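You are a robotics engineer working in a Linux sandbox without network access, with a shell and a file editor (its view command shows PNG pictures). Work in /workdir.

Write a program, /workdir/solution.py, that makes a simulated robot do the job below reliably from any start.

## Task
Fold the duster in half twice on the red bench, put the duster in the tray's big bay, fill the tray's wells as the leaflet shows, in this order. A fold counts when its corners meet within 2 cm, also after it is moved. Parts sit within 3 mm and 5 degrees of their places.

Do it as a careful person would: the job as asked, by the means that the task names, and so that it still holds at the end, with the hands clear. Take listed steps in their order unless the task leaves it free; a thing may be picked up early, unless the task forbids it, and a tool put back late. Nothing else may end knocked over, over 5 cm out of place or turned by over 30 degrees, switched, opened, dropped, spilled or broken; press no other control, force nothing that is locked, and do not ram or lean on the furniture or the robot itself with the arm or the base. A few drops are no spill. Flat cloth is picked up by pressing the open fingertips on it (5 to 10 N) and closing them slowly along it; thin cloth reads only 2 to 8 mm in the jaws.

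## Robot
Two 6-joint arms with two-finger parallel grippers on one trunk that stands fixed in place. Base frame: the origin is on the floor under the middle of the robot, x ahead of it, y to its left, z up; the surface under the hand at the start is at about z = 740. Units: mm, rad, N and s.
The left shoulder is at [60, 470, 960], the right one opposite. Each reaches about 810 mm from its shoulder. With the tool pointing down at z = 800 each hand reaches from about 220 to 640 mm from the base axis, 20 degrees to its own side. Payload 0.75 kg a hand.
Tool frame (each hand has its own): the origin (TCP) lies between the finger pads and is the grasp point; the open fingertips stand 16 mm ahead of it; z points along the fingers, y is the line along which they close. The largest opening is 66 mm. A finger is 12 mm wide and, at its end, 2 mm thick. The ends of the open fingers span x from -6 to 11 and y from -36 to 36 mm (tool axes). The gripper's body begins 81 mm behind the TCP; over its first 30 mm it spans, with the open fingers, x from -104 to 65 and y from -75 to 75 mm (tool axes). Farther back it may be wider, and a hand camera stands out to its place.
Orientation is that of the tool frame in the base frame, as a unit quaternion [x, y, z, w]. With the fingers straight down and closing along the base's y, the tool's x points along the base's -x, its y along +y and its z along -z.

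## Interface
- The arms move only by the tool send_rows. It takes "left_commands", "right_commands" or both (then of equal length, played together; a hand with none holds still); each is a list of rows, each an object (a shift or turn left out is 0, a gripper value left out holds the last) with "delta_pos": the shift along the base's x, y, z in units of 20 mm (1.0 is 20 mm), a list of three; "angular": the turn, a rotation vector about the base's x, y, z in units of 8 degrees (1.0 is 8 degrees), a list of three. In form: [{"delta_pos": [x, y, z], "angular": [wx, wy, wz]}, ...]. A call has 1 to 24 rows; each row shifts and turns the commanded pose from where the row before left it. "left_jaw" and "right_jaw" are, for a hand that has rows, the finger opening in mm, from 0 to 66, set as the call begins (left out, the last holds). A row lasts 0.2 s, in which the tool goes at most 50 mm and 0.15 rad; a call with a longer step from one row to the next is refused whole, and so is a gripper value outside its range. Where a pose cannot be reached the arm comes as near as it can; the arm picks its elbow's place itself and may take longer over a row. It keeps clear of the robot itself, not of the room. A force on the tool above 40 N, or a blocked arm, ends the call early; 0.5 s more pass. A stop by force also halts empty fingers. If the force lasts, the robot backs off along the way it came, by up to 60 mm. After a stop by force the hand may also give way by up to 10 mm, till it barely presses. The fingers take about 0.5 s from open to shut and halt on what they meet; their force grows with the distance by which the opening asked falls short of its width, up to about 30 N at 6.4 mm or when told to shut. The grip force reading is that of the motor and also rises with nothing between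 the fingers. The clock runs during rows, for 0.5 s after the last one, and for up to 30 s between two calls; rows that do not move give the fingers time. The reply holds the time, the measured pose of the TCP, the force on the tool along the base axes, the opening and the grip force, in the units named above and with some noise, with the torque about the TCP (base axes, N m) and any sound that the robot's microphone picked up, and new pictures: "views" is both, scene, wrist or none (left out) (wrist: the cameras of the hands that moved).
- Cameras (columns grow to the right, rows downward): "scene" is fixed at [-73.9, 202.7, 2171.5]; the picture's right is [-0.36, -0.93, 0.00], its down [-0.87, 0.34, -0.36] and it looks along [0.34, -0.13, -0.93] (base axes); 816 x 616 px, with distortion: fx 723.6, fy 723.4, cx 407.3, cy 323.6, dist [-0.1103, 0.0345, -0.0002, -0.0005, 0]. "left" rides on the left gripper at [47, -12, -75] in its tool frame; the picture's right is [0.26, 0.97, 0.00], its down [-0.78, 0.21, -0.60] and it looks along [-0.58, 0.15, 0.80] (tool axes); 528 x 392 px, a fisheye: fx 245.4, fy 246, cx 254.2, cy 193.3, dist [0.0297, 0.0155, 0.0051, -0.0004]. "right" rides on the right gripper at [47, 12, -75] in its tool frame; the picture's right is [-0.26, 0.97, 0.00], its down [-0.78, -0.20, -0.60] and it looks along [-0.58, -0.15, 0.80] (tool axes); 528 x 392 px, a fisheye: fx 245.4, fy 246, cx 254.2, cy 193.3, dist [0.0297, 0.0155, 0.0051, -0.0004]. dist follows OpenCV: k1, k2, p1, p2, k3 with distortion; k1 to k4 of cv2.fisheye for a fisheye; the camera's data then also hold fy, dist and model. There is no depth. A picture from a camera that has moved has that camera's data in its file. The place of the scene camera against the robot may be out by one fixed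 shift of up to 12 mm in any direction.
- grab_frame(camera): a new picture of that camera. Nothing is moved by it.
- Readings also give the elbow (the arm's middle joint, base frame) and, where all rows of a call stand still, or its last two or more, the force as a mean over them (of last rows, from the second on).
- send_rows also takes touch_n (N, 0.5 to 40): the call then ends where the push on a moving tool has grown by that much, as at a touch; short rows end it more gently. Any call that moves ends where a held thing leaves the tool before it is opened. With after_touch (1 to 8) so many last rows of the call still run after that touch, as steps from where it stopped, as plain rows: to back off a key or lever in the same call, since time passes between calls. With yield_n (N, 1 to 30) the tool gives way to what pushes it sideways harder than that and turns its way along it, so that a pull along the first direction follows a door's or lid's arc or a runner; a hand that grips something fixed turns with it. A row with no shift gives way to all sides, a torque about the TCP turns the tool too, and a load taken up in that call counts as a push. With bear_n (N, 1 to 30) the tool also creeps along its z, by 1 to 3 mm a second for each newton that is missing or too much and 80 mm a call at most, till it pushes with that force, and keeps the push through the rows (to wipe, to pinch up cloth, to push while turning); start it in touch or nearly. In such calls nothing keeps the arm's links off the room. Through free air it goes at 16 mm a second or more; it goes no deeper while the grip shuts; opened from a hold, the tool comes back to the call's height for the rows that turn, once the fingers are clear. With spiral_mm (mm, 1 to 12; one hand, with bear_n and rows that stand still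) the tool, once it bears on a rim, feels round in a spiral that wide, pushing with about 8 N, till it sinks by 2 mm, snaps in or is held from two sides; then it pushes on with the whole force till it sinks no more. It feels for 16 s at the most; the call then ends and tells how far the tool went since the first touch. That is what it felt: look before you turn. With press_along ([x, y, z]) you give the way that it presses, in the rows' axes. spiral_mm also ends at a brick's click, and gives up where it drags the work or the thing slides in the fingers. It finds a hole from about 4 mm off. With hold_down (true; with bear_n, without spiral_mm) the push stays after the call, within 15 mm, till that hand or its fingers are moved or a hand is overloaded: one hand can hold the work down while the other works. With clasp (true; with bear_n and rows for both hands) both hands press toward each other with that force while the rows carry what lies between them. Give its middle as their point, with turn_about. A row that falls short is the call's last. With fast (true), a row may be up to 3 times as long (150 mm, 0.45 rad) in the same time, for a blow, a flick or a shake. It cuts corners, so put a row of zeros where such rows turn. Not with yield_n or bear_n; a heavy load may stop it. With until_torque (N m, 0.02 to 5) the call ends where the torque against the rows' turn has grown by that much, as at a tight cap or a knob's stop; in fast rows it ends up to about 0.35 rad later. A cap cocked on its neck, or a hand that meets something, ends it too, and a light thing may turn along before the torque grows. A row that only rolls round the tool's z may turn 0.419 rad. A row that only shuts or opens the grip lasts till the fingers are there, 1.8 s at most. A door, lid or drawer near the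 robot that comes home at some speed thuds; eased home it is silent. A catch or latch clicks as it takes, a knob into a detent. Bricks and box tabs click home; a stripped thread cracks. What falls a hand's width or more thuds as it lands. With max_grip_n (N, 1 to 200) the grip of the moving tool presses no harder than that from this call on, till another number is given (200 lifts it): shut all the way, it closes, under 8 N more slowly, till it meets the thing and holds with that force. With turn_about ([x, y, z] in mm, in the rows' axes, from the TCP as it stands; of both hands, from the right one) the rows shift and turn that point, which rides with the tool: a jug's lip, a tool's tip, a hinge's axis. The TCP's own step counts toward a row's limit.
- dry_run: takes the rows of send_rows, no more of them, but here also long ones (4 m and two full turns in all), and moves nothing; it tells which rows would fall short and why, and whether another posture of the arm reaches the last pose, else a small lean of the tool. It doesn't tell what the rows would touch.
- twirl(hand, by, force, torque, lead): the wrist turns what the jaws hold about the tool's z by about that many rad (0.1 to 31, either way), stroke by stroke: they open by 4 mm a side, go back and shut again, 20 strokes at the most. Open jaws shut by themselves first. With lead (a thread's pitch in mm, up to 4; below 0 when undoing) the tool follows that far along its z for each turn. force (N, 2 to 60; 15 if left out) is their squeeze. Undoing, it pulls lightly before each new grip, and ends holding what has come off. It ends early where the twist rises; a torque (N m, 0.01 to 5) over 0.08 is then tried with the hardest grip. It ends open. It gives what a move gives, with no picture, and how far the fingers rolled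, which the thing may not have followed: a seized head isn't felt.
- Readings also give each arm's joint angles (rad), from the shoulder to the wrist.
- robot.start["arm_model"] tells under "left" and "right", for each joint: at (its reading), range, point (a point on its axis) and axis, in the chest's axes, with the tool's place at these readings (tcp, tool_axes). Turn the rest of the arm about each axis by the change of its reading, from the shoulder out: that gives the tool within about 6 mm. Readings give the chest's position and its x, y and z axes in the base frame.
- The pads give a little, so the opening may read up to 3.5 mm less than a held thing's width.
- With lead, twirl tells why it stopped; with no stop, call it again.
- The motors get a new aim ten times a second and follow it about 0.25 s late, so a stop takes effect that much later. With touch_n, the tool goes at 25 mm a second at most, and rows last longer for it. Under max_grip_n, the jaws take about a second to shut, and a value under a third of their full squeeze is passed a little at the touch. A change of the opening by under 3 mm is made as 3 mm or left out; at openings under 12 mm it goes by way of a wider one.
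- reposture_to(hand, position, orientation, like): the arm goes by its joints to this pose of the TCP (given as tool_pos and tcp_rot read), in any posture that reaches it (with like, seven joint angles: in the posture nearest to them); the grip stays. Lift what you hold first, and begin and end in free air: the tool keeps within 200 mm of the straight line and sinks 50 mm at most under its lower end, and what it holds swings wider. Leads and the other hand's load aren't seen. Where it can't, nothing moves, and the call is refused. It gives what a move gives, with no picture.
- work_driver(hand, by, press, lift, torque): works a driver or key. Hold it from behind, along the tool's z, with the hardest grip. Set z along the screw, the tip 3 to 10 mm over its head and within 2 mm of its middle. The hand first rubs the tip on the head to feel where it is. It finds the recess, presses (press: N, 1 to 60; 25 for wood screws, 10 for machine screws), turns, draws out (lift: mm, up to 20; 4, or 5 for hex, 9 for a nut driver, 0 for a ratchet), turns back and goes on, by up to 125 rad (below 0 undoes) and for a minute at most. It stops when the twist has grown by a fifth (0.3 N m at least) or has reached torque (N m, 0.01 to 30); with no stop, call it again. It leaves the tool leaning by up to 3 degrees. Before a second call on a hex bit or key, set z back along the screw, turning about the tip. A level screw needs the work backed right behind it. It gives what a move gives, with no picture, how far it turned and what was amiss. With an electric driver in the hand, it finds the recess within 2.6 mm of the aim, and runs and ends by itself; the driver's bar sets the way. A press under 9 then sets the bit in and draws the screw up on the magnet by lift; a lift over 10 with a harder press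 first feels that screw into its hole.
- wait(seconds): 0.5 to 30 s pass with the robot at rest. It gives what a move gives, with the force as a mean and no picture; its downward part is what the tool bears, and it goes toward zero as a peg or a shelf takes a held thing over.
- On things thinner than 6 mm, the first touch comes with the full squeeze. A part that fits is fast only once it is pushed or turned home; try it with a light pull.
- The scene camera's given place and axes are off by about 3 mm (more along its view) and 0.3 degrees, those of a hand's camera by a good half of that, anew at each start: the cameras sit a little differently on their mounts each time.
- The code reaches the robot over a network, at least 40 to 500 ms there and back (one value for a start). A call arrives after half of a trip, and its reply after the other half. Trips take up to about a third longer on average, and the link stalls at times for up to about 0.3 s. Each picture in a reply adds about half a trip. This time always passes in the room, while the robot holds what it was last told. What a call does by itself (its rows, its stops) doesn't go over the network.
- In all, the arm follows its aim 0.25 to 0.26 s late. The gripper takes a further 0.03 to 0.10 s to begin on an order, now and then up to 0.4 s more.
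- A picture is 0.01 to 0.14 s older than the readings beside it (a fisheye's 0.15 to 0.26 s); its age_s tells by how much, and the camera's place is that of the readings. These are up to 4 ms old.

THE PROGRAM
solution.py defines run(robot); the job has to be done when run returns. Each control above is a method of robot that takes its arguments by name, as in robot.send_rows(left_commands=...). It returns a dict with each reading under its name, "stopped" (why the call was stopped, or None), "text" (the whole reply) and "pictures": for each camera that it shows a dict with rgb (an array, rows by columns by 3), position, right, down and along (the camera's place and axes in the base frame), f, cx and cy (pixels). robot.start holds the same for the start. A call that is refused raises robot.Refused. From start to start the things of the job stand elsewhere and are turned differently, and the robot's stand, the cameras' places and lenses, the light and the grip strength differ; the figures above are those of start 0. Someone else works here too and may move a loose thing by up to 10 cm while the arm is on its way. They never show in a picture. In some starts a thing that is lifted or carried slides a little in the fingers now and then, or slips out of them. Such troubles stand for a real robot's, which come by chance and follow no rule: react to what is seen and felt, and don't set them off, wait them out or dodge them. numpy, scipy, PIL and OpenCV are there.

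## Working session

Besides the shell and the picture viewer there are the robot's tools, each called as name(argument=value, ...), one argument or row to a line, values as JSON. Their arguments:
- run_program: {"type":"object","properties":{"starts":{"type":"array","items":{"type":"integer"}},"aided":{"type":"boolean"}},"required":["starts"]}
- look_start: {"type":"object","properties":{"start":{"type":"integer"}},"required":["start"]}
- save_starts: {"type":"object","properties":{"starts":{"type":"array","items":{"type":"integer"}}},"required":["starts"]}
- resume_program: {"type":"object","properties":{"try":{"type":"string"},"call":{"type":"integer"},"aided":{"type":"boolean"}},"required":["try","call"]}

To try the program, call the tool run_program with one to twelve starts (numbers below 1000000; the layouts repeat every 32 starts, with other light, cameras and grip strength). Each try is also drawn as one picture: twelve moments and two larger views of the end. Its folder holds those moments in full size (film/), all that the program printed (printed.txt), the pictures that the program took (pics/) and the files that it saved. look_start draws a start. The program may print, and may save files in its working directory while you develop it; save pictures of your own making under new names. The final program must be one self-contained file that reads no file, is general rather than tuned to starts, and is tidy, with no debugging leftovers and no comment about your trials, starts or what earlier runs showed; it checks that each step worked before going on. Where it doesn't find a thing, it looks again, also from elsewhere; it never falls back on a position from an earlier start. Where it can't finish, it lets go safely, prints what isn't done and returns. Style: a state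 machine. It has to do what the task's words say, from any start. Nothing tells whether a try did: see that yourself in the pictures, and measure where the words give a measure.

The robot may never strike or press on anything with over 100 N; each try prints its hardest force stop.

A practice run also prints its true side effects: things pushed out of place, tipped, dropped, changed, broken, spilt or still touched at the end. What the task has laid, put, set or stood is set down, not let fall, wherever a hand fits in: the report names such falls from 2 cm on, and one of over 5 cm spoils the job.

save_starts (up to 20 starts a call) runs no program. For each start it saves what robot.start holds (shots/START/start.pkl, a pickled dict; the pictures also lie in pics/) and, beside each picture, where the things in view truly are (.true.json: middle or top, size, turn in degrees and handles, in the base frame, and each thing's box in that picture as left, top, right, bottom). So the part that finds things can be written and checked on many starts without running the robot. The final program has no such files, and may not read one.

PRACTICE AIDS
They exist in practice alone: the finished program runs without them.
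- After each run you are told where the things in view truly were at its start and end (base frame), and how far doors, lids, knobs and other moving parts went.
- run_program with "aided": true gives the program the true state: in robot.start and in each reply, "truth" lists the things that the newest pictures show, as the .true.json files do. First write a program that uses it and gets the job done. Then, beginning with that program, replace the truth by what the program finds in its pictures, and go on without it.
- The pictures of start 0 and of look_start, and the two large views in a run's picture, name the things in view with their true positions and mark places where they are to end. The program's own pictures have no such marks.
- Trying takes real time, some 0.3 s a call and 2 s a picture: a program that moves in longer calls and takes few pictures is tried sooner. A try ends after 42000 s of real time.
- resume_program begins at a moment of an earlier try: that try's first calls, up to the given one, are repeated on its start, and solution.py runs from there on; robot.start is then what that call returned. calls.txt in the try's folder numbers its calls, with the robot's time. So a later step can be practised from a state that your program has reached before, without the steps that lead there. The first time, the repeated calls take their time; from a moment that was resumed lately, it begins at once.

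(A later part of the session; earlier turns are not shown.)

```bash
cd /workdir/dev; cat src/00_head.py src/43_pinch.py src/60_job.py
```

```text
"""Pack the wood care kit: spread and fold the duster, stow it, then fill the tray's wells.

Lengths are in mm and angles in rad. Places are given in the base frame; each arm is
calibrated against the bench and the tray, so that its true pose is known.
"""
import collections
import copy
import itertools
from dataclasses import dataclass

import cv2
import numpy as np
from scipy import ndimage
from scipy.optimize import least_squares
from scipy.spatial.transform import Rotation

BENCH_Z = 740.0
BENCH_SIZE = (700.0, 1300.0)
TRAY_SIZE = (356.0, 232.0)
TRAY_RIM_Z = BENCH_Z + 32
TRAY_PLATE_Z = BENCH_Z + 24
TRAY_FLOOR_Z = BENCH_Z + 8
WELL_DEPTH = TRAY_PLATE_Z - TRAY_FLOOR_Z
BIG_BAY = (63.0, 0.0, 214.0, 216.0)     # middle and size in the tray's frame
WELL_BAY = (-111.0, 0.0, 118.0, 216.0)

# The leaflet's plan in the order of its steps: middle and size of each part's well.
WELLS = {
    "beeswax tin": (-80.0, 0.0, 50.0),
    "soap bottle": (-80.0, -68.0, 38.0),
    "oil bottle": (-80.0, 68.0, 38.0),
    "cork rubber": (-145.0, -66.0, 32.0, 48.0),
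    "cream filler stick": (-145.0, -6.0, 20.0, 20.0),
    "red filler stick": (-145.0, 37.0, 20.0, 20.0),
    "black filler stick": (-145.0, 80.0, 20.0, 20.0),
}

HANDS = ("left", "right")
LEFT_SHOULDER = np.array([60.0, 470.0])
OPEN = 66.0
TIP = 16.0
UP = np.array([0.0, 0.0, 1.0])
DOWN = np.diag([-1.0, 1.0, -1.0])
DEG = np.pi / 180


class Trouble(Exception):
    """A step could not be carried out."""
# ---------------------------------------------------------------- holding the duster

CORNER_GAP, EDGE_GAP = 44.0, 34.0       # openings that gather a corner and an edge
HEM_GAP, HEM_BITE = 30.0, 29.0          # the opening at a hem, and how much of it is over the cloth
SCOOP_GAP, SCOOP_BITE = 42.0, 32.0      # the same for two plies
STOW_BITE = 28.0
CORNER_DEPTH = 0.45     # how far inside a corner the fingertips meet, as a share of the opening
EMPTY_GAP = 0.6         # shut jaws read less with nothing between them
LOOSE_GAP = 5.5         # two plies that read more let the inner one slide out
PRESS_N = 8.5           # as read, with the joints' friction
HANDS_APART = 18.0


def tip_of(arm):
    return arm.p + arm.axes[:, 2] * TIP


def press(rig, poses):
    """Press fingertips on the bench in these poses (arm -> pose), keeping the jaws level."""
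    def aim(arm, force):
        q = arm.as_read(*poses[arm])[2]
        p, axes = arm.offset(*poses[arm], q, -arm.give(q, HAND_LENGTH + TIP) * force)
        return p, turn(along(yaw_of(axes)) * rolls[arm]) @ axes

    forces, rolls = dict.fromkeys(poses, 7.0), dict.fromkeys(poses, 0.0)
    for _ in range(5):
        rig.move({arm: [aim(arm, force)] for arm, force in forces.items()}, speed=50, free=False, rest=2)
        dbg("   press", [(a.name[0], round(a.force[2]), round(a.axes[2, 1] / DEG, 1), round(tip_of(a)[2], 1)) for a in forces])
        askew = {arm: arm.axes[2, 1] - poses[arm][1][2, 1] for arm in forces}
        forces = {arm: force + 3 * (arm.force[2] < PRESS_N) for arm, force in forces.items()
                  if arm.force[2] < PRESS_N or abs(askew[arm]) > 0.45 * DEG}
        for arm in forces:
            rolls[arm] -= 0.8 * askew[arm]
        if not forces:
            return


def pinch_poses(arm, site, point, ridge, gap, price=lambda yaw, pitch: 0.0):
    """(cost, pose) of the poses whose open fingertips both touch the bench at a point, the best
    first: upright, and shutting across the heading ridge."""
    found, point = [], at_height(point, BENCH_Z + 1)
    point[2] += site.floor(point) - BENCH_Z
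    for yaw, pitch in itertools.product(ridge + np.arange(0, 360, 12) * DEG,
                                        np.arange(-28, 50, 7) * DEG):
        cost = 2 * wrap(yaw - ridge, np.pi) ** 2 + 0.5 * abs(pitch) + price(yaw, pitch)
        pose = pitched(point, yaw, pitch, TIP)
        if cost < 6 and room(pose, gap, site.blocks()) > 5 and arm.reaches(*pose):
            found.append((cost + 8 * max(0, 0.12 - arm.slack(*pose)), pose))
    return sorted(found, key=lambda choice: choice[0])


def holds_cloth(arm):
    return EMPTY_GAP <= arm.gap < 12


def check_holding(arms):
    for arm in arms:
        if not holds_cloth(arm):
            raise Trouble(f"the {arm.name} hand does not hold the duster")


def hover(rig, site, poses):
    """Bring open hands over their poses; gives the duster's outline as each of them sees it."""
    above = {arm: aloft(arm, shifted(pose, UP * 12 - pose[1][:, 2] * 38), 0) for arm, pose in poses.items()}
    if len(poses) == 2 and norm(poses[rig.left][0] - poses[rig.right][0]) < 200:
        travel(rig, {rig.right: above[rig.right]})
    travel(rig, above, jaws=dict.fromkeys(poses, OPEN))
    outlines = {arm: Outline([rig.look(arm)], site, site.floor(p) + CLOTH_Z - BENCH_Z)
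                for arm, (p, _) in poses.items()}
    for arm, (p, axes) in poses.items():
        if not outlines[arm].covers(p + axes[:, 2] * TIP + BALL * 14).any():
            raise Trouble("the duster is not where it was")
    return outlines


def pinch(rig, poses, gap, rise=20.0):
    """Press the fingertips on the cloth, shut them along it and raise it a little."""
    rig.move({arm: [shifted(pose, UP * 18)] for arm, pose in poses.items()},
             jaws=dict.fromkeys(poses, gap))
    press(rig, poses)
    dbg("   pressed", [(a.name[0], round(yaw_of(a.axes) / DEG), round(norm(tilt_of(a.axes)) / DEG), a.p - p[0], a.force.round(), rig.look(a) and "") for a, p in poses.items()])
    rig.grip(dict.fromkeys(poses, 0), rows=6, max_grip_n=40)
    rig.move({arm: [shifted(pose, UP * rise)] for arm, pose in poses.items()}, speed=60)
    dbg("   pinched", [arm.gap for arm in poses], [tip_of(arm) for arm in poses])


def corner_poses(arm, site, corner, gap):
    """The pinch_poses at a corner, with a price on those whose camera faces off the duster."""
    return pinch_poses(arm, site, corner.point + corner.inward * gap * CORNER_DEPTH,
                       heading(corner.inward), gap,
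                       lambda yaw, pitch: 1.5 * (along(yaw) @ corner.inward < 0.2))


def pinch_corner(rig, site, arm, corner, gap):
    """Pinch a corner, keeping off the other hand. Gives the hand's heading less that of the
    corner's diagonal."""
    other = rig.other(arm)
    pose = next((pose for _, pose in corner_poses(arm, site, corner, gap)
                 if all(apart({arm: shifted(pose, UP * rise), other: other.aim}, OPEN) > HANDS_APART
                        for rise in (0, 50, 100))), None)
    if pose is None:
        raise Trouble(f"the {arm.name} hand can't get at the duster's corner")
    seen = hover(rig, site, {arm: pose})[arm].corner_near(corner.point, corner.inward, 30) or corner
    dbg("   close look", arm.name, seen.point - corner.point, round(seen.angle / DEG))
    pinch(rig, {arm: shifted(pose, at_height(seen.point - corner.point, 0))}, gap)
    check_holding([arm])
    return wrap(yaw_of(pose[1]) - heading(seen.inward))


@dataclass
class Edge:
    """A place on the duster's outline."""
    point: np.ndarray
    inward: np.ndarray

    def poses(self, arm, site, inset, gap, price):
        return pinch_poses(arm, site, self.point + self.inward * inset, heading(self.inward), gap, price)


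def facing(direction, weight, best_pitch=0.0):
    """A price on the poses whose camera faces otherwise."""
    return lambda yaw, pitch: weight * abs(wrap(yaw - heading(direction))) + abs(pitch - best_pitch)


def best_pair(choices, gap=OPEN):
    """The cost and the poses of the best two choices (arm -> pinch_poses) that leave each other room."""
    pairs = itertools.product(*(own[:30] for own in choices.values()))
    for pair in sorted(pairs, key=lambda pair: sum(cost ** 2 for cost, _ in pair)):
        poses = {arm: pose for arm, (_, pose) in zip(choices, pair)}
        if apart(poses, gap) > 10:
            return sum(cost for cost, _ in pair), poses
    return np.inf, None


def plan_edges(site, edges, inset, weight):
    """The best_pair for pinching two edges (arm -> Edge) that face each other."""
    return best_pair({arm: edge.poses(arm, site, inset, EDGE_GAP, facing(edge.inward, weight))
                      for arm, edge in edges.items()})


def find_edges(rig, site, edges, poses):
    """The poses, shifted as far as a close look shows their edges to be off."""
    if not poses:
        raise Trouble("the hands can't get at the duster's edges")
    found = {}
    for arm, outline in hover(rig, site, poses).items():
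        seen = outline.crossing(edges[arm].point, edges[arm].inward, 25)
        if seen is None:
            raise Trouble("the duster's edge is not where it should be")
        dbg("   edge", arm.name, seen - edges[arm].point)
        found[arm] = shifted(poses[arm], seen - edges[arm].point)
    return found


def release(rig, arms):
    rig.grip(dict.fromkeys(arms, 22), rows=4)
    rig.move({arm: [aloft(arm, shifted(arm.aim, UP * 25 - arm.aim[1][:, 2] * 35), 0)] for arm in arms},
             speed=80, rest=2)


def scoop(rig, poses, inward):
    """Take all plies at an edge: one finger pins them while the other pushes them up against it."""
    poses = {arm: (p + UP, turn(leaning(heading(inward), 2.5 * DEG)) @ axes) for arm, (p, axes) in poses.items()}
    rig.move({arm: [shifted(pose, UP * 18)] for arm, pose in poses.items()}, jaws=dict.fromkeys(poses, SCOOP_GAP))
    press(rig, poses)
    dbg("   scoop", [(a.name[0], round(yaw_of(a.axes) / DEG), round(norm(tilt_of(a.axes)) / DEG), a.p - p[0], a.force.round(), rig.look(a) and "") for a, p in poses.items()])
    for gap, lead in zip(np.linspace(SCOOP_GAP, 0, 4)[1:], (4, 0, 0)):
        rig.move({arm: [shifted(arm.aim, inward * (SCOOP_GAP / 6 + lead))] for arm in poses},
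                 jaws=dict.fromkeys(poses, gap), free=False, max_grip_n=40)
    rig.grip(dict.fromkeys(poses, 0), rows=4)
    for _ in range(8):
        loose = [arm for arm in poses if arm.gap > LOOSE_GAP]
        dbg("   squeeze", [arm.gap for arm in poses])
        if not loose:
            break
        rig.grip(dict.fromkeys(loose, 14))
        rig.grip(dict.fromkeys(loose, 0), rows=4, max_grip_n=200)
    rig.move({arm: [shifted(pose, inward * SCOOP_GAP / 2 + UP * 20)] for arm, pose in poses.items()}, speed=60)
    dbg("   scooped", [arm.gap for arm in poses], [tip_of(arm) for arm in poses])


class Hold:
    """Both hands holding the duster along a line.

    The span is that line's length, and the yaws are the hands' headings when it runs along y.
    """

    def __init__(self, rig, site, span=None, yaws=None):
        self.rig, self.site = rig, site
        self.span = span or norm(self.line()) + 3
        self.yaws = yaws or {arm: yaw_of(arm.axes) - self.swing() for arm in rig.arms}
        self.last = {arm: arm.aim for arm in rig.arms}

    def line(self):
        return tip_of(self.rig.left) - tip_of(self.rig.right)

    def middle(self):
        return tip_of(self.rig.right) + self.line() / 2

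    def swing(self):
        return wrap(heading(self.line()) - np.pi / 2)

    def at(self, x, y, height, swing=0.0, slack=0.0):
        """The next poses, with the line's middle this high over the bench."""
        half = along(swing + np.pi / 2) * (self.span - slack) / 2
        self.last = pair_poses({arm: np.array([x, y, BENCH_Z + height]) + half * arm.side for arm in self.yaws},
                               {arm: yaw + swing for arm, yaw in self.yaws.items()},
                               self.last, self.site.blocks() if height < 80 else self.site.fixtures())
        return self.last

    def go(self, *steps, speed=100.0, rest=1):
        done = self.rig.move({arm: [step[arm] for step in steps] for arm in self.rig.arms},
                             speed, rest=rest)
        dbg("   go", [(a.gap, tip_of(a).round(), round(yaw_of(a.axes)/DEG), round(norm(tilt_of(a.axes))/DEG)) for a in self.rig.arms])
        check_holding(self.rig.arms)
        if not done:
            raise Trouble(f"the duster could not be moved: {self.rig.halt}")

    def lift(self, length, x, y):
        """Raise the line till this length hangs from it, turning it to run along y."""
        start, swing = self.middle() - UP * BENCH_Z, self.swing()
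        end = np.array([x, y, length + 30])
        slack = max(self.span - norm(self.line()), 0)
        stages = [(0.35, 0.35, 0), (0.8, 0.75, 0)] + [
            (1, 1, turned) for turned in np.linspace(0, 1, 2 + int(abs(swing) / 0.35))[1:]]
        self.go(*(self.at(*(start + (end - start) * [share, share, rise]), swing * (1 - turned),
                          slack * (1 - turned)) for share, rise, turned in stages), speed=120)

    def draw_on(self, length, y, *route):
        """Let this length hang in front of the bench, then draw it on over the edge, which
        smooths it, by a route of (x, height)."""
        before = self.site.front - 24
        self.go(self.at(before, y, length + 30), rest=3)
        self.go(*(self.at(x, y, height) for x, height in ((before, 75 + length / 2), *route)), speed=80)


def put_down_duster(rig, site, y):
    """Lay the duster on the bench at this y, however the hands have it."""
    holding = [arm for arm in rig.arms if holds_cloth(arm)]
    for arm in rig.arms:
        if arm not in holding and norm(arm.p - arm.rest[0]) > 30:
            rig.grip({arm: arm.gap + 14})
            rig.move({arm: [aloft(arm, shifted(arm.aim, -arm.aim[1][:, 2] * 20))]}, speed=90)
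            travel(rig, {arm: arm.rest}, jaws={arm: OPEN})
    if not holding:
        return
    if max(tip_of(arm)[2] for arm in holding) > BENCH_Z + 60:
        x, spread = max(site.front, 270), 110 * (len(holding) - 1)
        rig.move({arm: [arm.eased(np.array([x + ahead, y + arm.side * spread, BENCH_Z + height]),
                                  -arm.side * np.pi / 4, most=80 * DEG, tip=TIP) or arm.aim
                        for ahead, height in ((70, 380), (100, 200), (250, 25))] for arm in holding},
                 speed=110)
    rig.grip(dict.fromkeys(holding, 30), rows=4)
    travel(rig, {arm: arm.rest for arm in holding})
# ---------------------------------------------------------------- keeping track

def look_round(rig, site, turned):
    """Views of the whole bench; turned asks for other viewpoints than the usual ones."""
    views = []
    for x, y, yaw in ((360, 200, -25), (480, 300, 0), (330, 470, 10)):
        poses = {arm: arm.eased(np.array([x + 40 * turned, arm.side * y, 980.0 - 40 * turned]),
                                arm.side * (yaw - 50 * turned) * DEG) for arm in rig.arms}
        travel(rig, poses, jaws=dict.fromkeys(poses, OPEN))
        views += [rig.look(arm) for arm in rig.arms]
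    travel(rig, {arm: arm.rest for arm in rig.arms})
    return views + [rig.overview()]


def view_wells(rig, site, y):
    """A view of the wells from this y of the tray, by which the tray's place is measured anew.
    If the tray is not there, it is searched for."""
    pose = rig.right.gazing(site.on_tray(-170, y, 900), site.on_tray(-110, 0), below=8 * DEG)
    if pose:
        travel(rig, {rig.right: pose}, jaws={rig.right: OPEN})
    view = rig.look(rig.right)
    try:
        measure_tray(site, view, [])
    except Trouble:
        place = find_tray(look_round(rig, site, turned=False))
        site.tray = site.tray if place is None else place
        raise
    return view


def bench_spots(site, ys):
    return Grid((site.front + 55, 760), ys, 20).points(BENCH_Z).reshape(-1, 3)


def in_the_way(site, outline, point, margin=0.0):
    """Whether a part that stands here could be swept by the duster or the hands that hold it."""
    x, y = point[:2] - margin
    return (x < site.hem + 345 and y < site.lane + 260
            or x < site.hem + 200 and y < site.strip_y + DUSTER / 2 + 80
            or norm((outline.points - point)[:, :2]).min() < 80 + margin)


def side_spots(site, outline, part):
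    """Places to the left of the duster's way for a part; those that are packed last go farthest."""
    wish = part.foot[0], 340 if part.shape.round else 470
    return sorted((spot for spot in bench_spots(site, (100, site.bench[1] + 605))
                   if not in_the_way(site, outline, spot, 15) and 250 < norm(spot[:2] - LEFT_SHOULDER) < 660),
                  key=lambda spot: norm(spot[:2] - wish))


def middle_spots(rig, site):
    """Places where the right hand can take a part upright, the best for both hands first."""
    return sorted((spot for spot in bench_spots(site, (-240, 60)) if rig.right.slack(spot + UP * 55, DOWN) > 0.08),
                  key=lambda spot: norm(spot[:2] - [370, -20]))


def free_hands(rig, site):
    """Set down whatever the hands hold, and draw them back."""
    for arm in rig.arms:
        if arm.held and arm.gap > 10:
            try:
                stand_part(rig, site, arm, sorted(bench_spots(site, (-200, 500)), key=lambda spot: norm(spot - arm.p)))
            except Trouble:
                if arm.held:
                    rig.move({arm: [(at_height(arm.p, BENCH_Z + 25), arm.axes)]}, speed=25, touch_n=12)
                    let_go(rig, arm, arm.held.carried(arm.aim), 14)
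        arm.held = None
    put_down_duster(rig, site, site.lane / 2)


# ---------------------------------------------------------------- the state machine

class Job:
    """Each state is a method that does one step, checks it and names the next state."""

    # state: how often it may be tried (for each part), and the state that follows a Trouble
    STATES = {
        "survey": (2, "survey"),
        "find_parts": (10, "find_parts"),
        "read_duster": (120, "read_duster"),
        "uncover": (2, "read_duster"),
        "clear_lane": (5, "find_parts"),
        "shake_out": (30, "read_duster"),
        "spread": (70, "read_duster"),
        "ready_hem": (60, "read_duster"),
        "fold_once": (40, "read_duster"),
        "check_strip": (40, "read_duster"),
        "fold_again": (20, "read_duster"),
        "smooth": (20, "check_packet"),
        "check_packet": (20, "read_duster"),
        "stow": (8, "check_bay"),
        "check_bay": (8, "read_duster"),
        "next_part": (30, "next_part"),
        "hand_over": (8, "find_parts"),
        "seat": (6, "check_wells"),
        "check_wells": (8, "check_wells"),
    }

    def __init__(self, robot):
        self.rig = Rig(robot)
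        self.site = None
        self.views = []
        self.outline = None
        self.corners = None     # of its near side
        self.name = None        # the part in hand
        self.setbacks = 0       # since the duster was last shaken out or folded
        self.shakes = 0         # since it was last folded
        self.balks = 0          # folds tried since it was last spread
        self.stowed = False
        self.tries = collections.Counter()

    def tried(self, state):
        return self.tries[state, self.name]

    def slack(self):
        """How much of the margin that the checks of the folds keep is given up as the tries run out."""
        return max(self.tried("shake_out") - 12, 0) / 3

    def urgency(self, part):
        """The order in which parts are cleared away: those that have given trouble come last."""
        return self.tries["clear_lane", part.name], part.shape.round, -part.foot[1]

    def closed_corner(self):
        """The corner of the twice folded duster in which its creases meet."""
        frame = self.outline.frame()
        return Edge(max(self.outline.corners(), key=lambda corner: corner.point @ [1, -1, 0]).point,
                    unit(frame[0] - frame[2]))

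    def may_cover_parts(self):
        gaps = [norm((self.outline.points - part.middle)[:, :2]).min() for part in self.site.parts.values()]
        return len(gaps) < len(WELLS) or min(gaps) < 28

    def survey(self):
        self.site, self.views = survey(self.rig)
        return "find_parts"

    def find_parts(self):
        site = self.site
        wanted = [name for name in WELLS if name not in site.filled]
        for turned in (False, True):
            views, self.views = self.views or look_round(self.rig, site, turned), []
            for name in wanted:
                last = site.parts.pop(name, None)
                part = find_part(name, views, site, near=last and last.middle)
                if part:
                    site.parts[name] = part
            wanted = [name for name in wanted if name not in site.parts]
            if not wanted:
                break
        self.name = None
        return "next_part" if self.stowed else "read_duster"

    def read_duster(self):
        self.outline = see_duster(self.rig, self.site)
        return self.duster_step()

    def duster_step(self):
        site, self.name = self.site, None
        if self.may_cover_parts() and self.tried("uncover") < 2:
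            return "uncover"
        self.name = next((part.name for part in sorted(site.parts.values(), key=self.urgency)
                          if in_the_way(site, self.outline, part.middle)
                          and plan_grasp(self.rig.left, site, part, to_seat=False)), None)
        if self.name:
            return "clear_lane"
        if self.setbacks > (7 if self.outline.area > 0.75 * DUSTER ** 2 else 3):
            return "shake_out"
        return "ready_hem" if is_spread(self.outline) and self.balks < 2 else "spread"

    def uncover(self):
        """Lift the duster off what lies under it and lay it beside the tray."""
        arm = pinch_heap(self.rig, self.site, self.outline, self.tried("uncover") - 1)
        self.rig.move({arm: [aloft(arm, arm.aim, BENCH_Z + 240)]}, speed=80)
        put_down_duster(self.rig, self.site, self.site.tray[1] + 230)
        return "find_parts"

    def clear_lane(self):
        rig, site = self.rig, self.site
        take_part(rig, site, rig.left, self.name, to_seat=False)
        stand_part(rig, site, rig.left, side_spots(site, self.outline, site.parts[self.name]))
        state = self.duster_step()
        return state if state == "clear_lane" else "read_duster"

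    def spread(self):
        self.setbacks, self.balks = self.setbacks + 1, 0
        hold = take_side(self.rig, self.site, self.outline, self.tried("spread") - 1)
        if not hold:
            return "shake_out"
        lay_flat(hold)
        return "read_duster"

    def shake_out(self):
        self.setbacks, self.balks, self.shakes = 0, 0, self.shakes + 1
        lay_flat(shake_out(self.rig, self.site, self.outline, self.shakes - 1))
        return "read_duster"

    def ready_hem(self):
        """See that the near hem lies flat, stroking its ends if it doesn't."""
        rig, site = self.rig, self.site
        self.setbacks, self.balks = self.setbacks + 1, self.balks + 1
        self.corners = see_near_corners(rig, site, self.outline)
        if not is_flat_hem(self.corners, 12):
            keep("rec", "I0", dict(b=np.array([c.blunt for c in self.corners.values()])))
            _, way, ahead = edge_axes(self.corners)
            for arm, corner in self.corners.items():
                smooth(rig, site, corner.point + ahead * 24, way * arm.side)
            self.outline = see_duster(rig, site)
            self.corners = see_near_corners(rig, site, self.outline)
            keep("rec", "I1", dict(b=np.array([c.blunt for c in self.corners.values()])))
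        return "fold_once" if is_flat_hem(self.corners, 22) else "spread"

    def fold_once(self):
        fold_once(self.rig, self.site, self.corners)
        self.setbacks = self.shakes = 0
        return "check_strip"

    def check_strip(self):
        self.outline = see_duster(self.rig, self.site)
        if not is_folded(self.outline, 1):
            return self.duster_step()
        self.corners = see_near_corners(self.rig, self.site, self.outline)
        miss = max(corner_miss(look.view, self.site, look.point, look.ways) for look in self.corners.values())
        keep("rec", "S", dict(miss=min(miss, 99)))
        return "fold_again" if are_sharp(self.corners, 12) and miss < 22 + self.slack() else "spread"

    def fold_again(self):
        fold_again(self.rig, self.site, self.corners)
        return "smooth"

    def smooth(self):
        self.outline = see_duster(self.rig, self.site)
        if not is_folded(self.outline, 2):
            return self.duster_step()
        frame = self.outline.frame()
        way = unit(frame[0] - frame[1] + frame[3] - frame[2])
        for ahead in WIPE_LINES:
            smooth(self.rig, self.site, frame[0] + np.cross(way, UP) * ahead, way)
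            keep("rec", "W%d" % (ahead < 50), dict(x=self.rig.look(self.rig.left) and 0))
        return "check_packet"

    def check_packet(self):
        """Plies that fall short show at the open corner; those that overshoot lengthen the packet."""
        self.outline = see_duster(self.rig, self.site)
        if not is_folded(self.outline, 2):
            return self.duster_step()
        neat = (max(self.outline.box()) < DUSTER / 2 + 9.5 + self.slack()
                and open_corner_miss(self.rig, self.site, self.outline) < 16.5 + self.slack())
        return "stow" if neat else "shake_out"

    def stow(self):
        rig, site = self.rig, self.site
        view_wells(rig, site, 150)
        stow(rig, site, self.closed_corner())
        return "check_bay"

    def check_bay(self):
        site = self.site
        self.outline = see_duster(self.rig, site, site.on_tray(*BIG_BAY[:2]), TRAY_FLOOR_Z + 6)
        beyond = outside_by(to_local(site.tray, self.outline.points), *BIG_BAY).max()
        dbg("bay", beyond)
        if site.floor(self.outline.middle) == BENCH_Z:
            return "check_packet"
        self.stowed = beyond < 8 and is_folded(self.outline, 2)
        return "next_part" if self.stowed else "shake_out"

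    def next_part(self):
        site = self.site
        self.name = next((name for name in WELLS if name not in site.filled), None)
        if self.name is None:
            return "check_wells"
        if self.name not in site.parts:
            return "find_parts"
        part = site.parts[self.name]
        ready = part.lean < 10 * DEG and plan_grasp(self.rig.right, site, part, to_seat=True)
        return "seat" if ready else "hand_over"

    def hand_over(self):
        """Stand the part where the right hand, which alone reaches the wells, can take it upright."""
        rig, site = self.rig, self.site
        part = site.parts[self.name]
        arms = sorted(rig.arms, key=lambda arm: -arm.side * part.middle[1])
        arm = next((arm for arm in arms if plan_grasp(arm, site, part, to_seat=False)), arms[0])
        travel(rig, {rig.other(arm): rig.other(arm).rest})
        take_part(rig, site, arm, self.name, to_seat=False)
        stand_part(rig, site, arm, middle_spots(rig, site))
        return "next_part"

    def seat(self):
        rig, site = self.rig, self.site
        travel(rig, {rig.left: rig.left.rest})
        take_part(rig, site, rig.right, self.name, to_seat=True)
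        seat_part(rig, site, rig.right)
        view = rig.look(rig.right)
        measure_tray(site, view, [])
        return "next_part" if sits_in_well(site, self.name, [view]) else "check_wells"

    def check_wells(self):
        site = self.site
        views = [view_wells(self.rig, site, y) for y in (150, -110)]
        site.filled = [name for name in WELLS if sits_in_well(site, name, views)]
        return "done" if len(site.filled) == len(WELLS) else "find_parts"

    def undone(self):
        filled = self.site.filled if self.site else []
        return (([] if self.stowed else ["the duster is not folded and in the big bay"])
                + [f"the {name} is not in its well" for name in WELLS if name not in filled])

    def make_safe(self):
        try:
            if self.site:
                free_hands(self.rig, self.site)
        except (Trouble, self.rig.robot.Refused) as trouble:
            print(f"freeing the hands: {trouble}")

    def work(self):
        state = "survey"
        while state != "done":
            limit, fallback = self.STATES[state]
            self.tries[state, self.name] += 1
            if self.tried(state) > limit:
                break
            keep("state", state, self.name)
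            try:
                state = getattr(self, state)()
            except (Trouble, self.rig.robot.Refused) as trouble:
                print(f"{state}: {trouble}")
                self.make_safe()
                state = fallback
        self.make_safe()
        print("Not done: " + "; ".join(self.undone()) if self.undone() else "The kit is packed.")


def run(robot):
    Job(robot).work()
```

```bash
cd /workdir/dev; cat src/40_cloth.py src/27_room.py
```

```text
# ---------------------------------------------------------------- seeing the duster

DUSTER = 314.0
CLOTH_Z = BENCH_Z + 2
CLOTH_GRID = Grid((170, 860), (-560, 400), 1.5)


def largest_patch(mask):
    count, labels, stats, _ = cv2.connectedComponentsWithStats(mask.astype(np.uint8))
    return labels == 1 + np.argmax(stats[1:, cv2.CC_STAT_AREA]) if count > 1 else mask > 0


def cloth_pixels(view, site):
    """Where a picture shows the duster, and where the bare bench.

    Its sheen is as pale as the tray's wood, so pale pixels count only off the tray.
    """
    rgb = cv2.GaussianBlur(balanced(view), (0, 0), 0.8)
    red, yellow = hues(rgb)
    tint = (red > 0.02) & (red < 0.32) & (rgb[..., 0] > 32)
    sure = cv2.morphologyEx(np.uint8(tint & (yellow > 0.58)), cv2.MORPH_OPEN, disc(1))
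    pale = np.uint8(tint & (yellow > 0.26) & (rgb[..., 0] > 90))
    blot_out(pale, view, to_world(site.tray, box_corners(
        *((-side / 2 - 4, side / 2 + 4) for side in TRAY_SIZE), (BENCH_Z, TRAY_RIM_Z + 3))))
    cloth = (cv2.dilate(sure, disc(1)) > 0) & (yellow > 0.45) | (cv2.erode(pale, disc(1)) > 0)
    return np.uint8(cloth), np.uint8(is_bench(rgb) & ~cloth)


@dataclass
class Corner:
    point: np.ndarray
    angle: float
    sides: np.ndarray       # the two directions in which the outline leaves it
    index: int

    @property
    def inward(self):
        return unit(self.sides.sum(0))


class Outline:
    """The duster's outline on the bench, carved out of several views."""

    def __init__(self, views, site, z=CLOTH_Z):
        points = CLOTH_GRID.points(z)
        seen, cloth, bench = np.zeros((3,) + points.shape[:2])
        for view in views:
            layers = np.dstack([view.clear, *cloth_pixels(view, site)]) * view.clear[..., None]
            layers = view.sample(layers.astype(np.float32), points) > 0.5
            seen, cloth, bench = seen + layers[..., 0], cloth + layers[..., 1], bench + layers[..., 2]
        self.bare = (bench > 0).astype(np.uint8)
        mask = ((2 * cloth >= np.maximum(seen, 1)) & (bench == 0)
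                & (outside_by(to_local(site.tray, points), *WELL_BAY) > 0)).astype(np.uint8)
        self.mask = ndimage.binary_fill_holes(
            largest_patch(cv2.morphologyEx(mask, cv2.MORPH_CLOSE, disc(2)))).astype(np.uint8)
        self.area = self.mask.sum() * CLOTH_GRID.step ** 2
        if self.area < 1000:
            raise Trouble("the duster is not in view")
        cells = cv2.findContours(self.mask, cv2.RETR_EXTERNAL, cv2.CHAIN_APPROX_NONE)[0][0][:, 0]
        loop = ndimage.gaussian_filter1d(CLOTH_GRID.place(cells), 1.0, axis=0, mode="wrap")
        run = np.r_[0, np.cumsum(norm(np.diff(loop, axis=0)))]
        marks = np.arange(run[-1])
        self.points = np.c_[np.interp(marks, run, loop[:, 0]), np.interp(marks, run, loop[:, 1]),
                            np.full(len(marks), z)]
        self.middle = points[self.mask > 0].mean(0)

    def covers(self, points):
        return sample(self.mask, CLOTH_GRID.cell(np.atleast_2d(points)), cv2.INTER_NEAREST) > 0

    def stretch(self, start, end):
        return self.points[np.arange(start, end) % len(self.points)]

    def corners(self, widest=135 * DEG):
        """The convex corners, with their sides fitted as straight lines."""
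        ahead, behind = (unit(np.roll(self.points, k, 0) - self.points) for k in (-18, 18))
        angles = np.arccos(np.clip((ahead * behind).sum(1), -1, 1))
        angles[~self.covers(self.points + unit(ahead + behind) * 6)] = np.pi
        found = []
        for i in np.flatnonzero((angles == ndimage.minimum_filter1d(angles, 31, mode="wrap"))
                                & (angles < widest)):
            runs = self.stretch(i + 5, i + 32), self.stretch(i - 31, i - 4)[::-1]
            sides = unit([run[14:].mean(0) - run[:13].mean(0) for run in runs])
            angle = np.arccos(np.clip(sides[0] @ sides[1], -1, 1))
            found.append(Corner(self.points[i] - unit(sides.sum(0)) * 2.5, angle, sides, i))
        return found

    def is_free(self, corner):
        """Whether the bare bench shows round a corner, so that no shadow of the robot cuts it."""
        around = corner.point + 10 * np.array([-corner.inward, *-corner.sides])
        return self.shows_bench(around).sum() >= 2

    def corner_near(self, point, inward, within):
        """The free corner that faces this way and lies nearest to a point, or None."""
        corners = [corner for corner in self.corners() if self.is_free(corner)
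                   and corner.inward @ inward > 0.6 and norm((corner.point - point)[:2]) < within]
        return min(corners, key=lambda corner: norm(corner.point - point), default=None)

    def crossing(self, point, inward, within):
        """Where a line through a point enters the outline from the bare bench, or None."""
        line = point + np.arange(-within, within, 0.5)[:, None] * inward
        inside = sample(self.mask.astype(np.float32), CLOTH_GRID.cell(line)) > 0.5
        entries = line[1:][inside[1:] & ~inside[:-1]]
        return next((entry for entry in entries if self.shows_bench(entry - inward * 6)[0]), None)

    def shows_bench(self, points):
        return sample(self.bare, CLOTH_GRID.cell(np.atleast_2d(points)), cv2.INTER_NEAREST) > 0

    def box(self):
        """The short and the long side of the smallest rectangle round it."""
        return sorted(cv2.minAreaRect(np.float32(self.points[:, :2]))[1])

    def meeting(self, point, ways):
        """Where the two sides that leave a point these ways would meet if their corner were
        not turned over."""
        normals, levels = [], []
        for way in ways:
            marks = point + np.arange(25, 80, 3)[:, None] * unit(way)
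            run = self.points[norm(self.points - marks[:, None]).argmin(1), :2]
            dx, dy, x, y = cv2.fitLine(np.float32(run), cv2.DIST_HUBER, 0, 0.01, 0.01)[:, 0]
            normals.append((dy, -dx))
            levels.append(dy * x - dx * y)
        return at_height(np.linalg.lstsq(normals, levels, rcond=None)[0], point[2])

    def frame(self):
        """The meetings of its four sides: near left, near right, far right and far left."""
        box = np.c_[cv2.boxPoints(cv2.minAreaRect(np.float32(self.points[:, :2]))), [self.middle[2]] * 4]
        box = box[np.argsort([heading(corner - box.mean(0)) for corner in box])]
        box = np.roll(box, -np.argmin(unit(np.roll(box, -1, 0) - box)[:, 1]), 0)
        return np.array([self.meeting(box[i], box[[i - 1, i - 3]] - box[i]) for i in range(4)])


def is_spread(outline):
    """Whether it lies open, with a side toward the robot."""
    frame = outline.frame()
    sides = np.roll(frame, -1, 0) - frame
    short = 45 if outline.area > 0.88 * DUSTER ** 2 else 20
    return (outline.area > 0.62 * DUSTER ** 2 and -short < norm(sides[0]) - DUSTER < 10
            and abs(unit(sides[0])[0]) < 0.4 and abs(unit(sides[[1, 3]]) @ unit(sides[0])).max() < 0.25)


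def is_folded(outline, times):
    """Whether its outline is that of a duster folded in half so many times."""
    excess = outline.box() - DUSTER / np.array([2, times])
    return outline.area > 0.88 * DUSTER ** 2 / 2 ** times and -12 < excess.min() and excess.max() < 28


def see_duster(rig, site, target=None, z=CLOTH_Z):
    """Look at the duster with both hands, then from above with the arms out of the way."""
    target = np.array([site.front + 190, site.lane, z]) if target is None else target
    travel(rig, {arm: arm.gazing((min(target[0], 430), site.lane + arm.side * 210, 1080), target,
                                 below=14 * DEG) for arm in rig.arms},
           jaws=dict.fromkeys(rig.arms, OPEN))
    views = [rig.look(arm) for arm in rig.arms]
    travel(rig, {arm: arm.rest for arm in rig.arms})
    outline = Outline(views + [rig.overview()], site, z)
    dbg("see", outline.area / DUSTER ** 2, np.array(outline.box()), [(*k.point[:2].astype(int).tolist(), round(k.angle / DEG)) for k in outline.corners()])
    dbg("   frame", outline.frame()[:, :2].round().tolist())
    keep("outline", outline)
    return outline


class CloseLook:
    """A corner of the laid out duster, whose sides leave it about these ways, as the hand over it
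    sees it: its tip, and how much of a square corner is missing there."""

    def __init__(self, view, site, guess, ways):
        self.outline, inward = Outline([view], site), unit(ways.sum(0))
        points = self.outline.points[norm(self.outline.points - guess) < 65]
        if len(points) < 20:
            raise Trouble("the duster's corner is not where it should be")
        depth = points @ inward - (points @ inward).min()
        self.view, self.ways = view, ways
        self.point = points[depth < 2].mean(0) - inward * 2
        self.blunt = np.ptp(points[depth < 7] @ np.cross(inward, UP)) / 2 - 7
        dbg("   near corner", self.point, self.point - guess, self.blunt)

    def side(self):
        """The way that its first side runs, if enough of that shows."""
        marks = [self.outline.crossing(self.point + self.ways[0] * far, self.ways[1], 25) for far in range(15, 140, 10)]
        marks = np.array([mark for mark in marks if mark is not None])
        return unit(marks[-3:].mean(0) - marks[:3].mean(0)) if len(marks) > 6 else self.ways[0]


def see_near_corners(rig, site, outline):
    frame = outline.frame()
    guesses = {rig.left: (frame[0], unit(frame[[3, 1]] - frame[0])),
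               rig.right: (frame[1], unit(frame[[2, 0]] - frame[1]))}
    poses = {arm: arm.eased(point + ways.sum(0) * 18 + UP * 75, heading(ways.sum(0)), tip=TIP)
             for arm, (point, ways) in guesses.items()}
    if not all(poses.values()) or min(room(pose, OPEN, site.blocks()) for pose in poses.values()) < 5:
        raise Trouble("the hands can't get over the duster's corners")
    travel(rig, poses, jaws=dict.fromkeys(poses, OPEN))
    return {arm: CloseLook(rig.look(arm), site, *guess) for arm, guess in guesses.items()}


def are_sharp(corners, within=9.0):
    return max(corner.blunt for corner in corners.values()) < within


def is_flat_hem(corners, short):
    """Whether two corners are sharp and the hem between them is at most this much too short."""
    left, right = (corner.point for corner in corners.values())
    return are_sharp(corners) and -short < norm(left - right) - DUSTER < 14


def edge_axes(corners):
    """The middle of the edge between two corners (left, right), and the directions along it to the
    left and across it."""
    left, right = (corner.point for corner in corners.values())
    return (left + right) / 2, unit(left - right), np.cross(unit(left - right), UP)


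def edge_strength(image):
    """The response to long, sharp steps of brightness; soft shading gives none."""
    y, x = np.mgrid[-14:15, -14:15]
    responses = []
    for angle in np.arange(0, 180, 15) * DEG:
        u, v = x * np.cos(angle) + y * np.sin(angle), y * np.cos(angle) - x * np.sin(angle)
        narrow, wide = (u * np.exp(-(u / width) ** 2 / 2 - (v / 5.5) ** 2 / 2) for width in (1.6, 4))
        responses.append(abs(cv2.filter2D(image, -1, narrow / (u * narrow).sum() - wide / (u * wide).sum())))
    return np.max(responses, 0)


def corner_miss(view, site, point, ways):
    """How far the top ply's tip seems to lie from the outermost one, at a corner of the folded duster
    whose sides leave it these ways; infinite if edges run across the top."""
    step, radius = 0.5, 16
    marks = np.arange(-20, 180, step)
    points = point + marks[:, None, None] * ways[0] + marks[:, None] * ways[1]
    cloth = largest_patch(view.sample(cloth_pixels(view, site)[0] & view.clear, points))
    edges = edge_strength(view.sample(np.log(balanced(view)[..., :2].mean(-1) + 5), points, cv2.INTER_CUBIC))
    near, beyond = np.s_[:110, :110], np.s_[110:220, 110:220]
    if not (cloth[near].any() and cloth[beyond].any()):
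        return np.inf
    calm = np.uint8(cloth & (edges < 3.6 * min(np.median(edges[beyond][cloth[beyond]]), 0.0045)))
    ruffled = (cv2.erode(np.uint8(cloth), disc(44)) > calm).sum() * step ** 2
    top = ndimage.binary_fill_holes(largest_patch(cv2.morphologyEx(calm[:220, :220], cv2.MORPH_OPEN, disc(2))))
    cells = np.argwhere(largest_patch(cv2.erode(np.uint8(top), disc(radius)))) - radius
    miss = norm(cells - np.argwhere(cloth[near]).min(0)).min(initial=np.inf) * step - 6
    dbg("   miss", miss, ruffled)
    return miss if ruffled < 120 else np.inf


def open_corner_miss(rig, site, outline):
    """The corner_miss of the twice folded duster's four corners, by a close look from outside,
    which lets a raised tip count too."""
    arm, frame = rig.left, outline.frame()
    ways = unit(frame[[3, 1]] - frame[0])
    pose = arm.eased(frame[0] + ways.sum(0) * 6 + UP * 34, heading(ways.sum(0)), tip=TIP)
    if abs(heading(ways[0])) > 33 * DEG or not pose or room(pose, OPEN, site.blocks()) < 5:
        return np.inf
    travel(rig, {arm: pose}, jaws={arm: OPEN})
    view = rig.look(arm)
    keep("peek", frame, TC(), "X", 0)
    travel(rig, {arm: arm.rest})
    return corner_miss(view, site, frame[0], ways)
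# ---------------------------------------------------------------- room for the hands

@dataclass
class Block:
    """An upright obstacle: its place (x, y, yaw), its diameter or two sides, its top, and the
    middles and sizes of hollows in it."""
    place: tuple
    size: tuple
    top: float
    hollows: tuple = ()

    def distance(self, points):
        points = to_local(self.place, points)
        return np.max([outside_by(points, 0, 0, *self.size), points[..., 2] - self.top,
                       *(-outside_by(points, *hollow) for hollow in self.hollows)], axis=0)


SHOULDER_BEAM = Block((60, 0, 0), (244, 1200), 865)
TRAVEL_Z = BENCH_Z + 160


def lattice(*spans, step):
    return box_corners(*(np.linspace(a, b, 2 + int((b - a) / step)) for a, b in spans))


# The hand behind the fingers in tool axes: rail, camera, two steps of a bracket, and wrist.
HAND_BOXES = np.array([((-35, 35), (-76, 76), (-110, -68)), ((35, 66), (-30, 30), (-110, -70)),
                       ((-104, -35), (-28, 28), (-111, -83)), ((-133, -35), (-28, 28), (-145, -111)),
                       ((-38, 38), (-38, 38), (-235, -110))])
FOREARM_RADIUS = 45.0
HAND_BODY = np.concatenate([lattice(*box, step=28) for box in HAND_BOXES])
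FINGER_BODY = np.concatenate([(piece[:, None] + piece[None])[np.triu_indices(len(piece))] / 2
                              for piece in FINGER])


def hand_points(pose, gap):
    finger = FINGER_BODY + [0, gap / 2, 0]
    return pose[0] + np.r_[HAND_BODY, finger, finger * [1, -1, 1]] @ pose[1].T


def room(pose, gap, blocks):
    """How far the hand keeps from the blocks, and its body from the bench."""
    points = hand_points(pose, gap)
    return min(points[:len(HAND_BODY), 2].min() - BENCH_Z - 5,
               SHOULDER_BEAM.distance(points).min() - 12,
               *(block.distance(points).min() for block in blocks))


def apart(poses, gap):
    """The distance between the two hands and forearms in these poses (arm -> pose)."""
    def forearm(arm):
        return arm.chain(arm.solve(*poses[arm]))[:2]

    distances = []
    for arm, other in itertools.permutations(poses):
        points = hand_points(poses[other], gap)
        own = (points - poses[arm][0]) @ poses[arm][1]
        beyond = np.maximum(HAND_BOXES[..., 0] - own[:, None], own[:, None] - HAND_BOXES[..., 1])
        distances += [(norm(np.maximum(beyond, 0)) + np.minimum(beyond.max(-1), 0)).min(),
                      segment_distance(points, *forearm(arm)).min() - FOREARM_RADIUS,
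                      segment_distance(np.linspace(*forearm(other), 12), *forearm(arm)).min()
                      - 2 * FOREARM_RADIUS]
    return min(distances)


def pitched(p, yaw, pitch, tip=0.0):
    """The pose with level jaws, leaning along yaw, whose point tip mm ahead of the TCP is at p."""
    axes = attitude(yaw, leaning(yaw, pitch))
    return np.asarray(p, float) - axes[:, 2] * tip, axes


def shifted(pose, by):
    return pose[0] + by, pose[1]


def both_shifted(poses, by):
    return {arm: shifted(pose, by) for arm, pose in poses.items()}


def best_pose(arm, p, cost, gap, blocks, tip=0.0, margin=8.0, yaws=np.arange(-180, 180, 7.5) * DEG,
              also=lambda pose: True):
    """The pose with level jaws at p of the least cost(yaw, pitch) that has reach and room."""
    choices = itertools.product(yaws, np.arange(-50, 51, 5) * DEG)
    for price, yaw, pitch in sorted((cost(*choice), *choice) for choice in choices):
        if price == np.inf:
            break
        pose = pitched(p, yaw, pitch, tip)
        if (arm.stretch(*pose) < 595 and room(pose, gap, blocks) > margin and arm.reaches(*pose)
                and also(pose)):
            return pose
    return None


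def pair_poses(tips, yaws, before, blocks):
    """Poses of both hands with their fingertips at tips: as near to upright, to their yaws and
    to the poses before as reach and room allow."""
    arms = list(tips)
    yaws = {arm: arm.bearing(tips[arm]) + np.clip(wrap(yaws[arm] - arm.bearing(tips[arm])), -2.6, 2.6)
            for arm in arms}
    weights = np.tile([1.3, 1.3, 1.2], 2)
    last = np.concatenate([tilt_of(before[arm][1]) for arm in arms])
    away = np.concatenate([leaning(heading(along(arm.bearing(tips[arm])) + unit(tips[other] - tips[arm])), 0.7)
                           for arm, other in itertools.permutations(arms)])

    def poses(values):
        axes = {arm: attitude(yaws[arm] + swing, (x, y, 0))
                for arm, (x, y, swing) in zip(arms, values.reshape(2, 3))}
        return {arm: (tips[arm] - axes[arm][:, 2] * TIP, axes[arm]) for arm in arms}

    def shortfalls(values):
        pair = poses(values)
        return np.maximum([26 - apart(pair, 22)] + [
            short for arm, pose in pair.items() for short in (
                11 - room(pose, 22, blocks), 12 - 150 * arm.slack(*pose), arm.stretch(*pose) - 588)], 0)

    for first in (last, away):
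        values = least_squares(lambda v: np.r_[weights * v, 0.5 * (v - last), 0.4 * shortfalls(v)],
                               first + 0.01, diff_step=1e-4, xtol=3e-3, ftol=1e-3, max_nfev=30).x
        if shortfalls(values).max() < 7:
            return poses(values)
    raise Trouble("the hands have no room to hold the duster there")


def aloft(arm, pose, z=TRAVEL_Z):
    """The pose raised to at least this height, drawn in toward the shoulder if it has to be."""
    p = at_height(pose[0], max(pose[0][2], z))
    for back in range(0, 90, 10):
        if arm.slack(p - along(arm.bearing(p)) * back, pose[1]) > -0.02:
            return p - along(arm.bearing(p)) * back, pose[1]
    return p, pose[1]


def travel(rig, poses, jaws=None, speed=220.0, **options):
    """Take hands to their poses (arm -> pose) over the top of what stands on the bench."""
    return rig.move({arm: [aloft(arm, arm.aim), aloft(arm, pose), pose]
                     for arm, pose in poses.items()}, speed, jaws, rest=2, **options)
```

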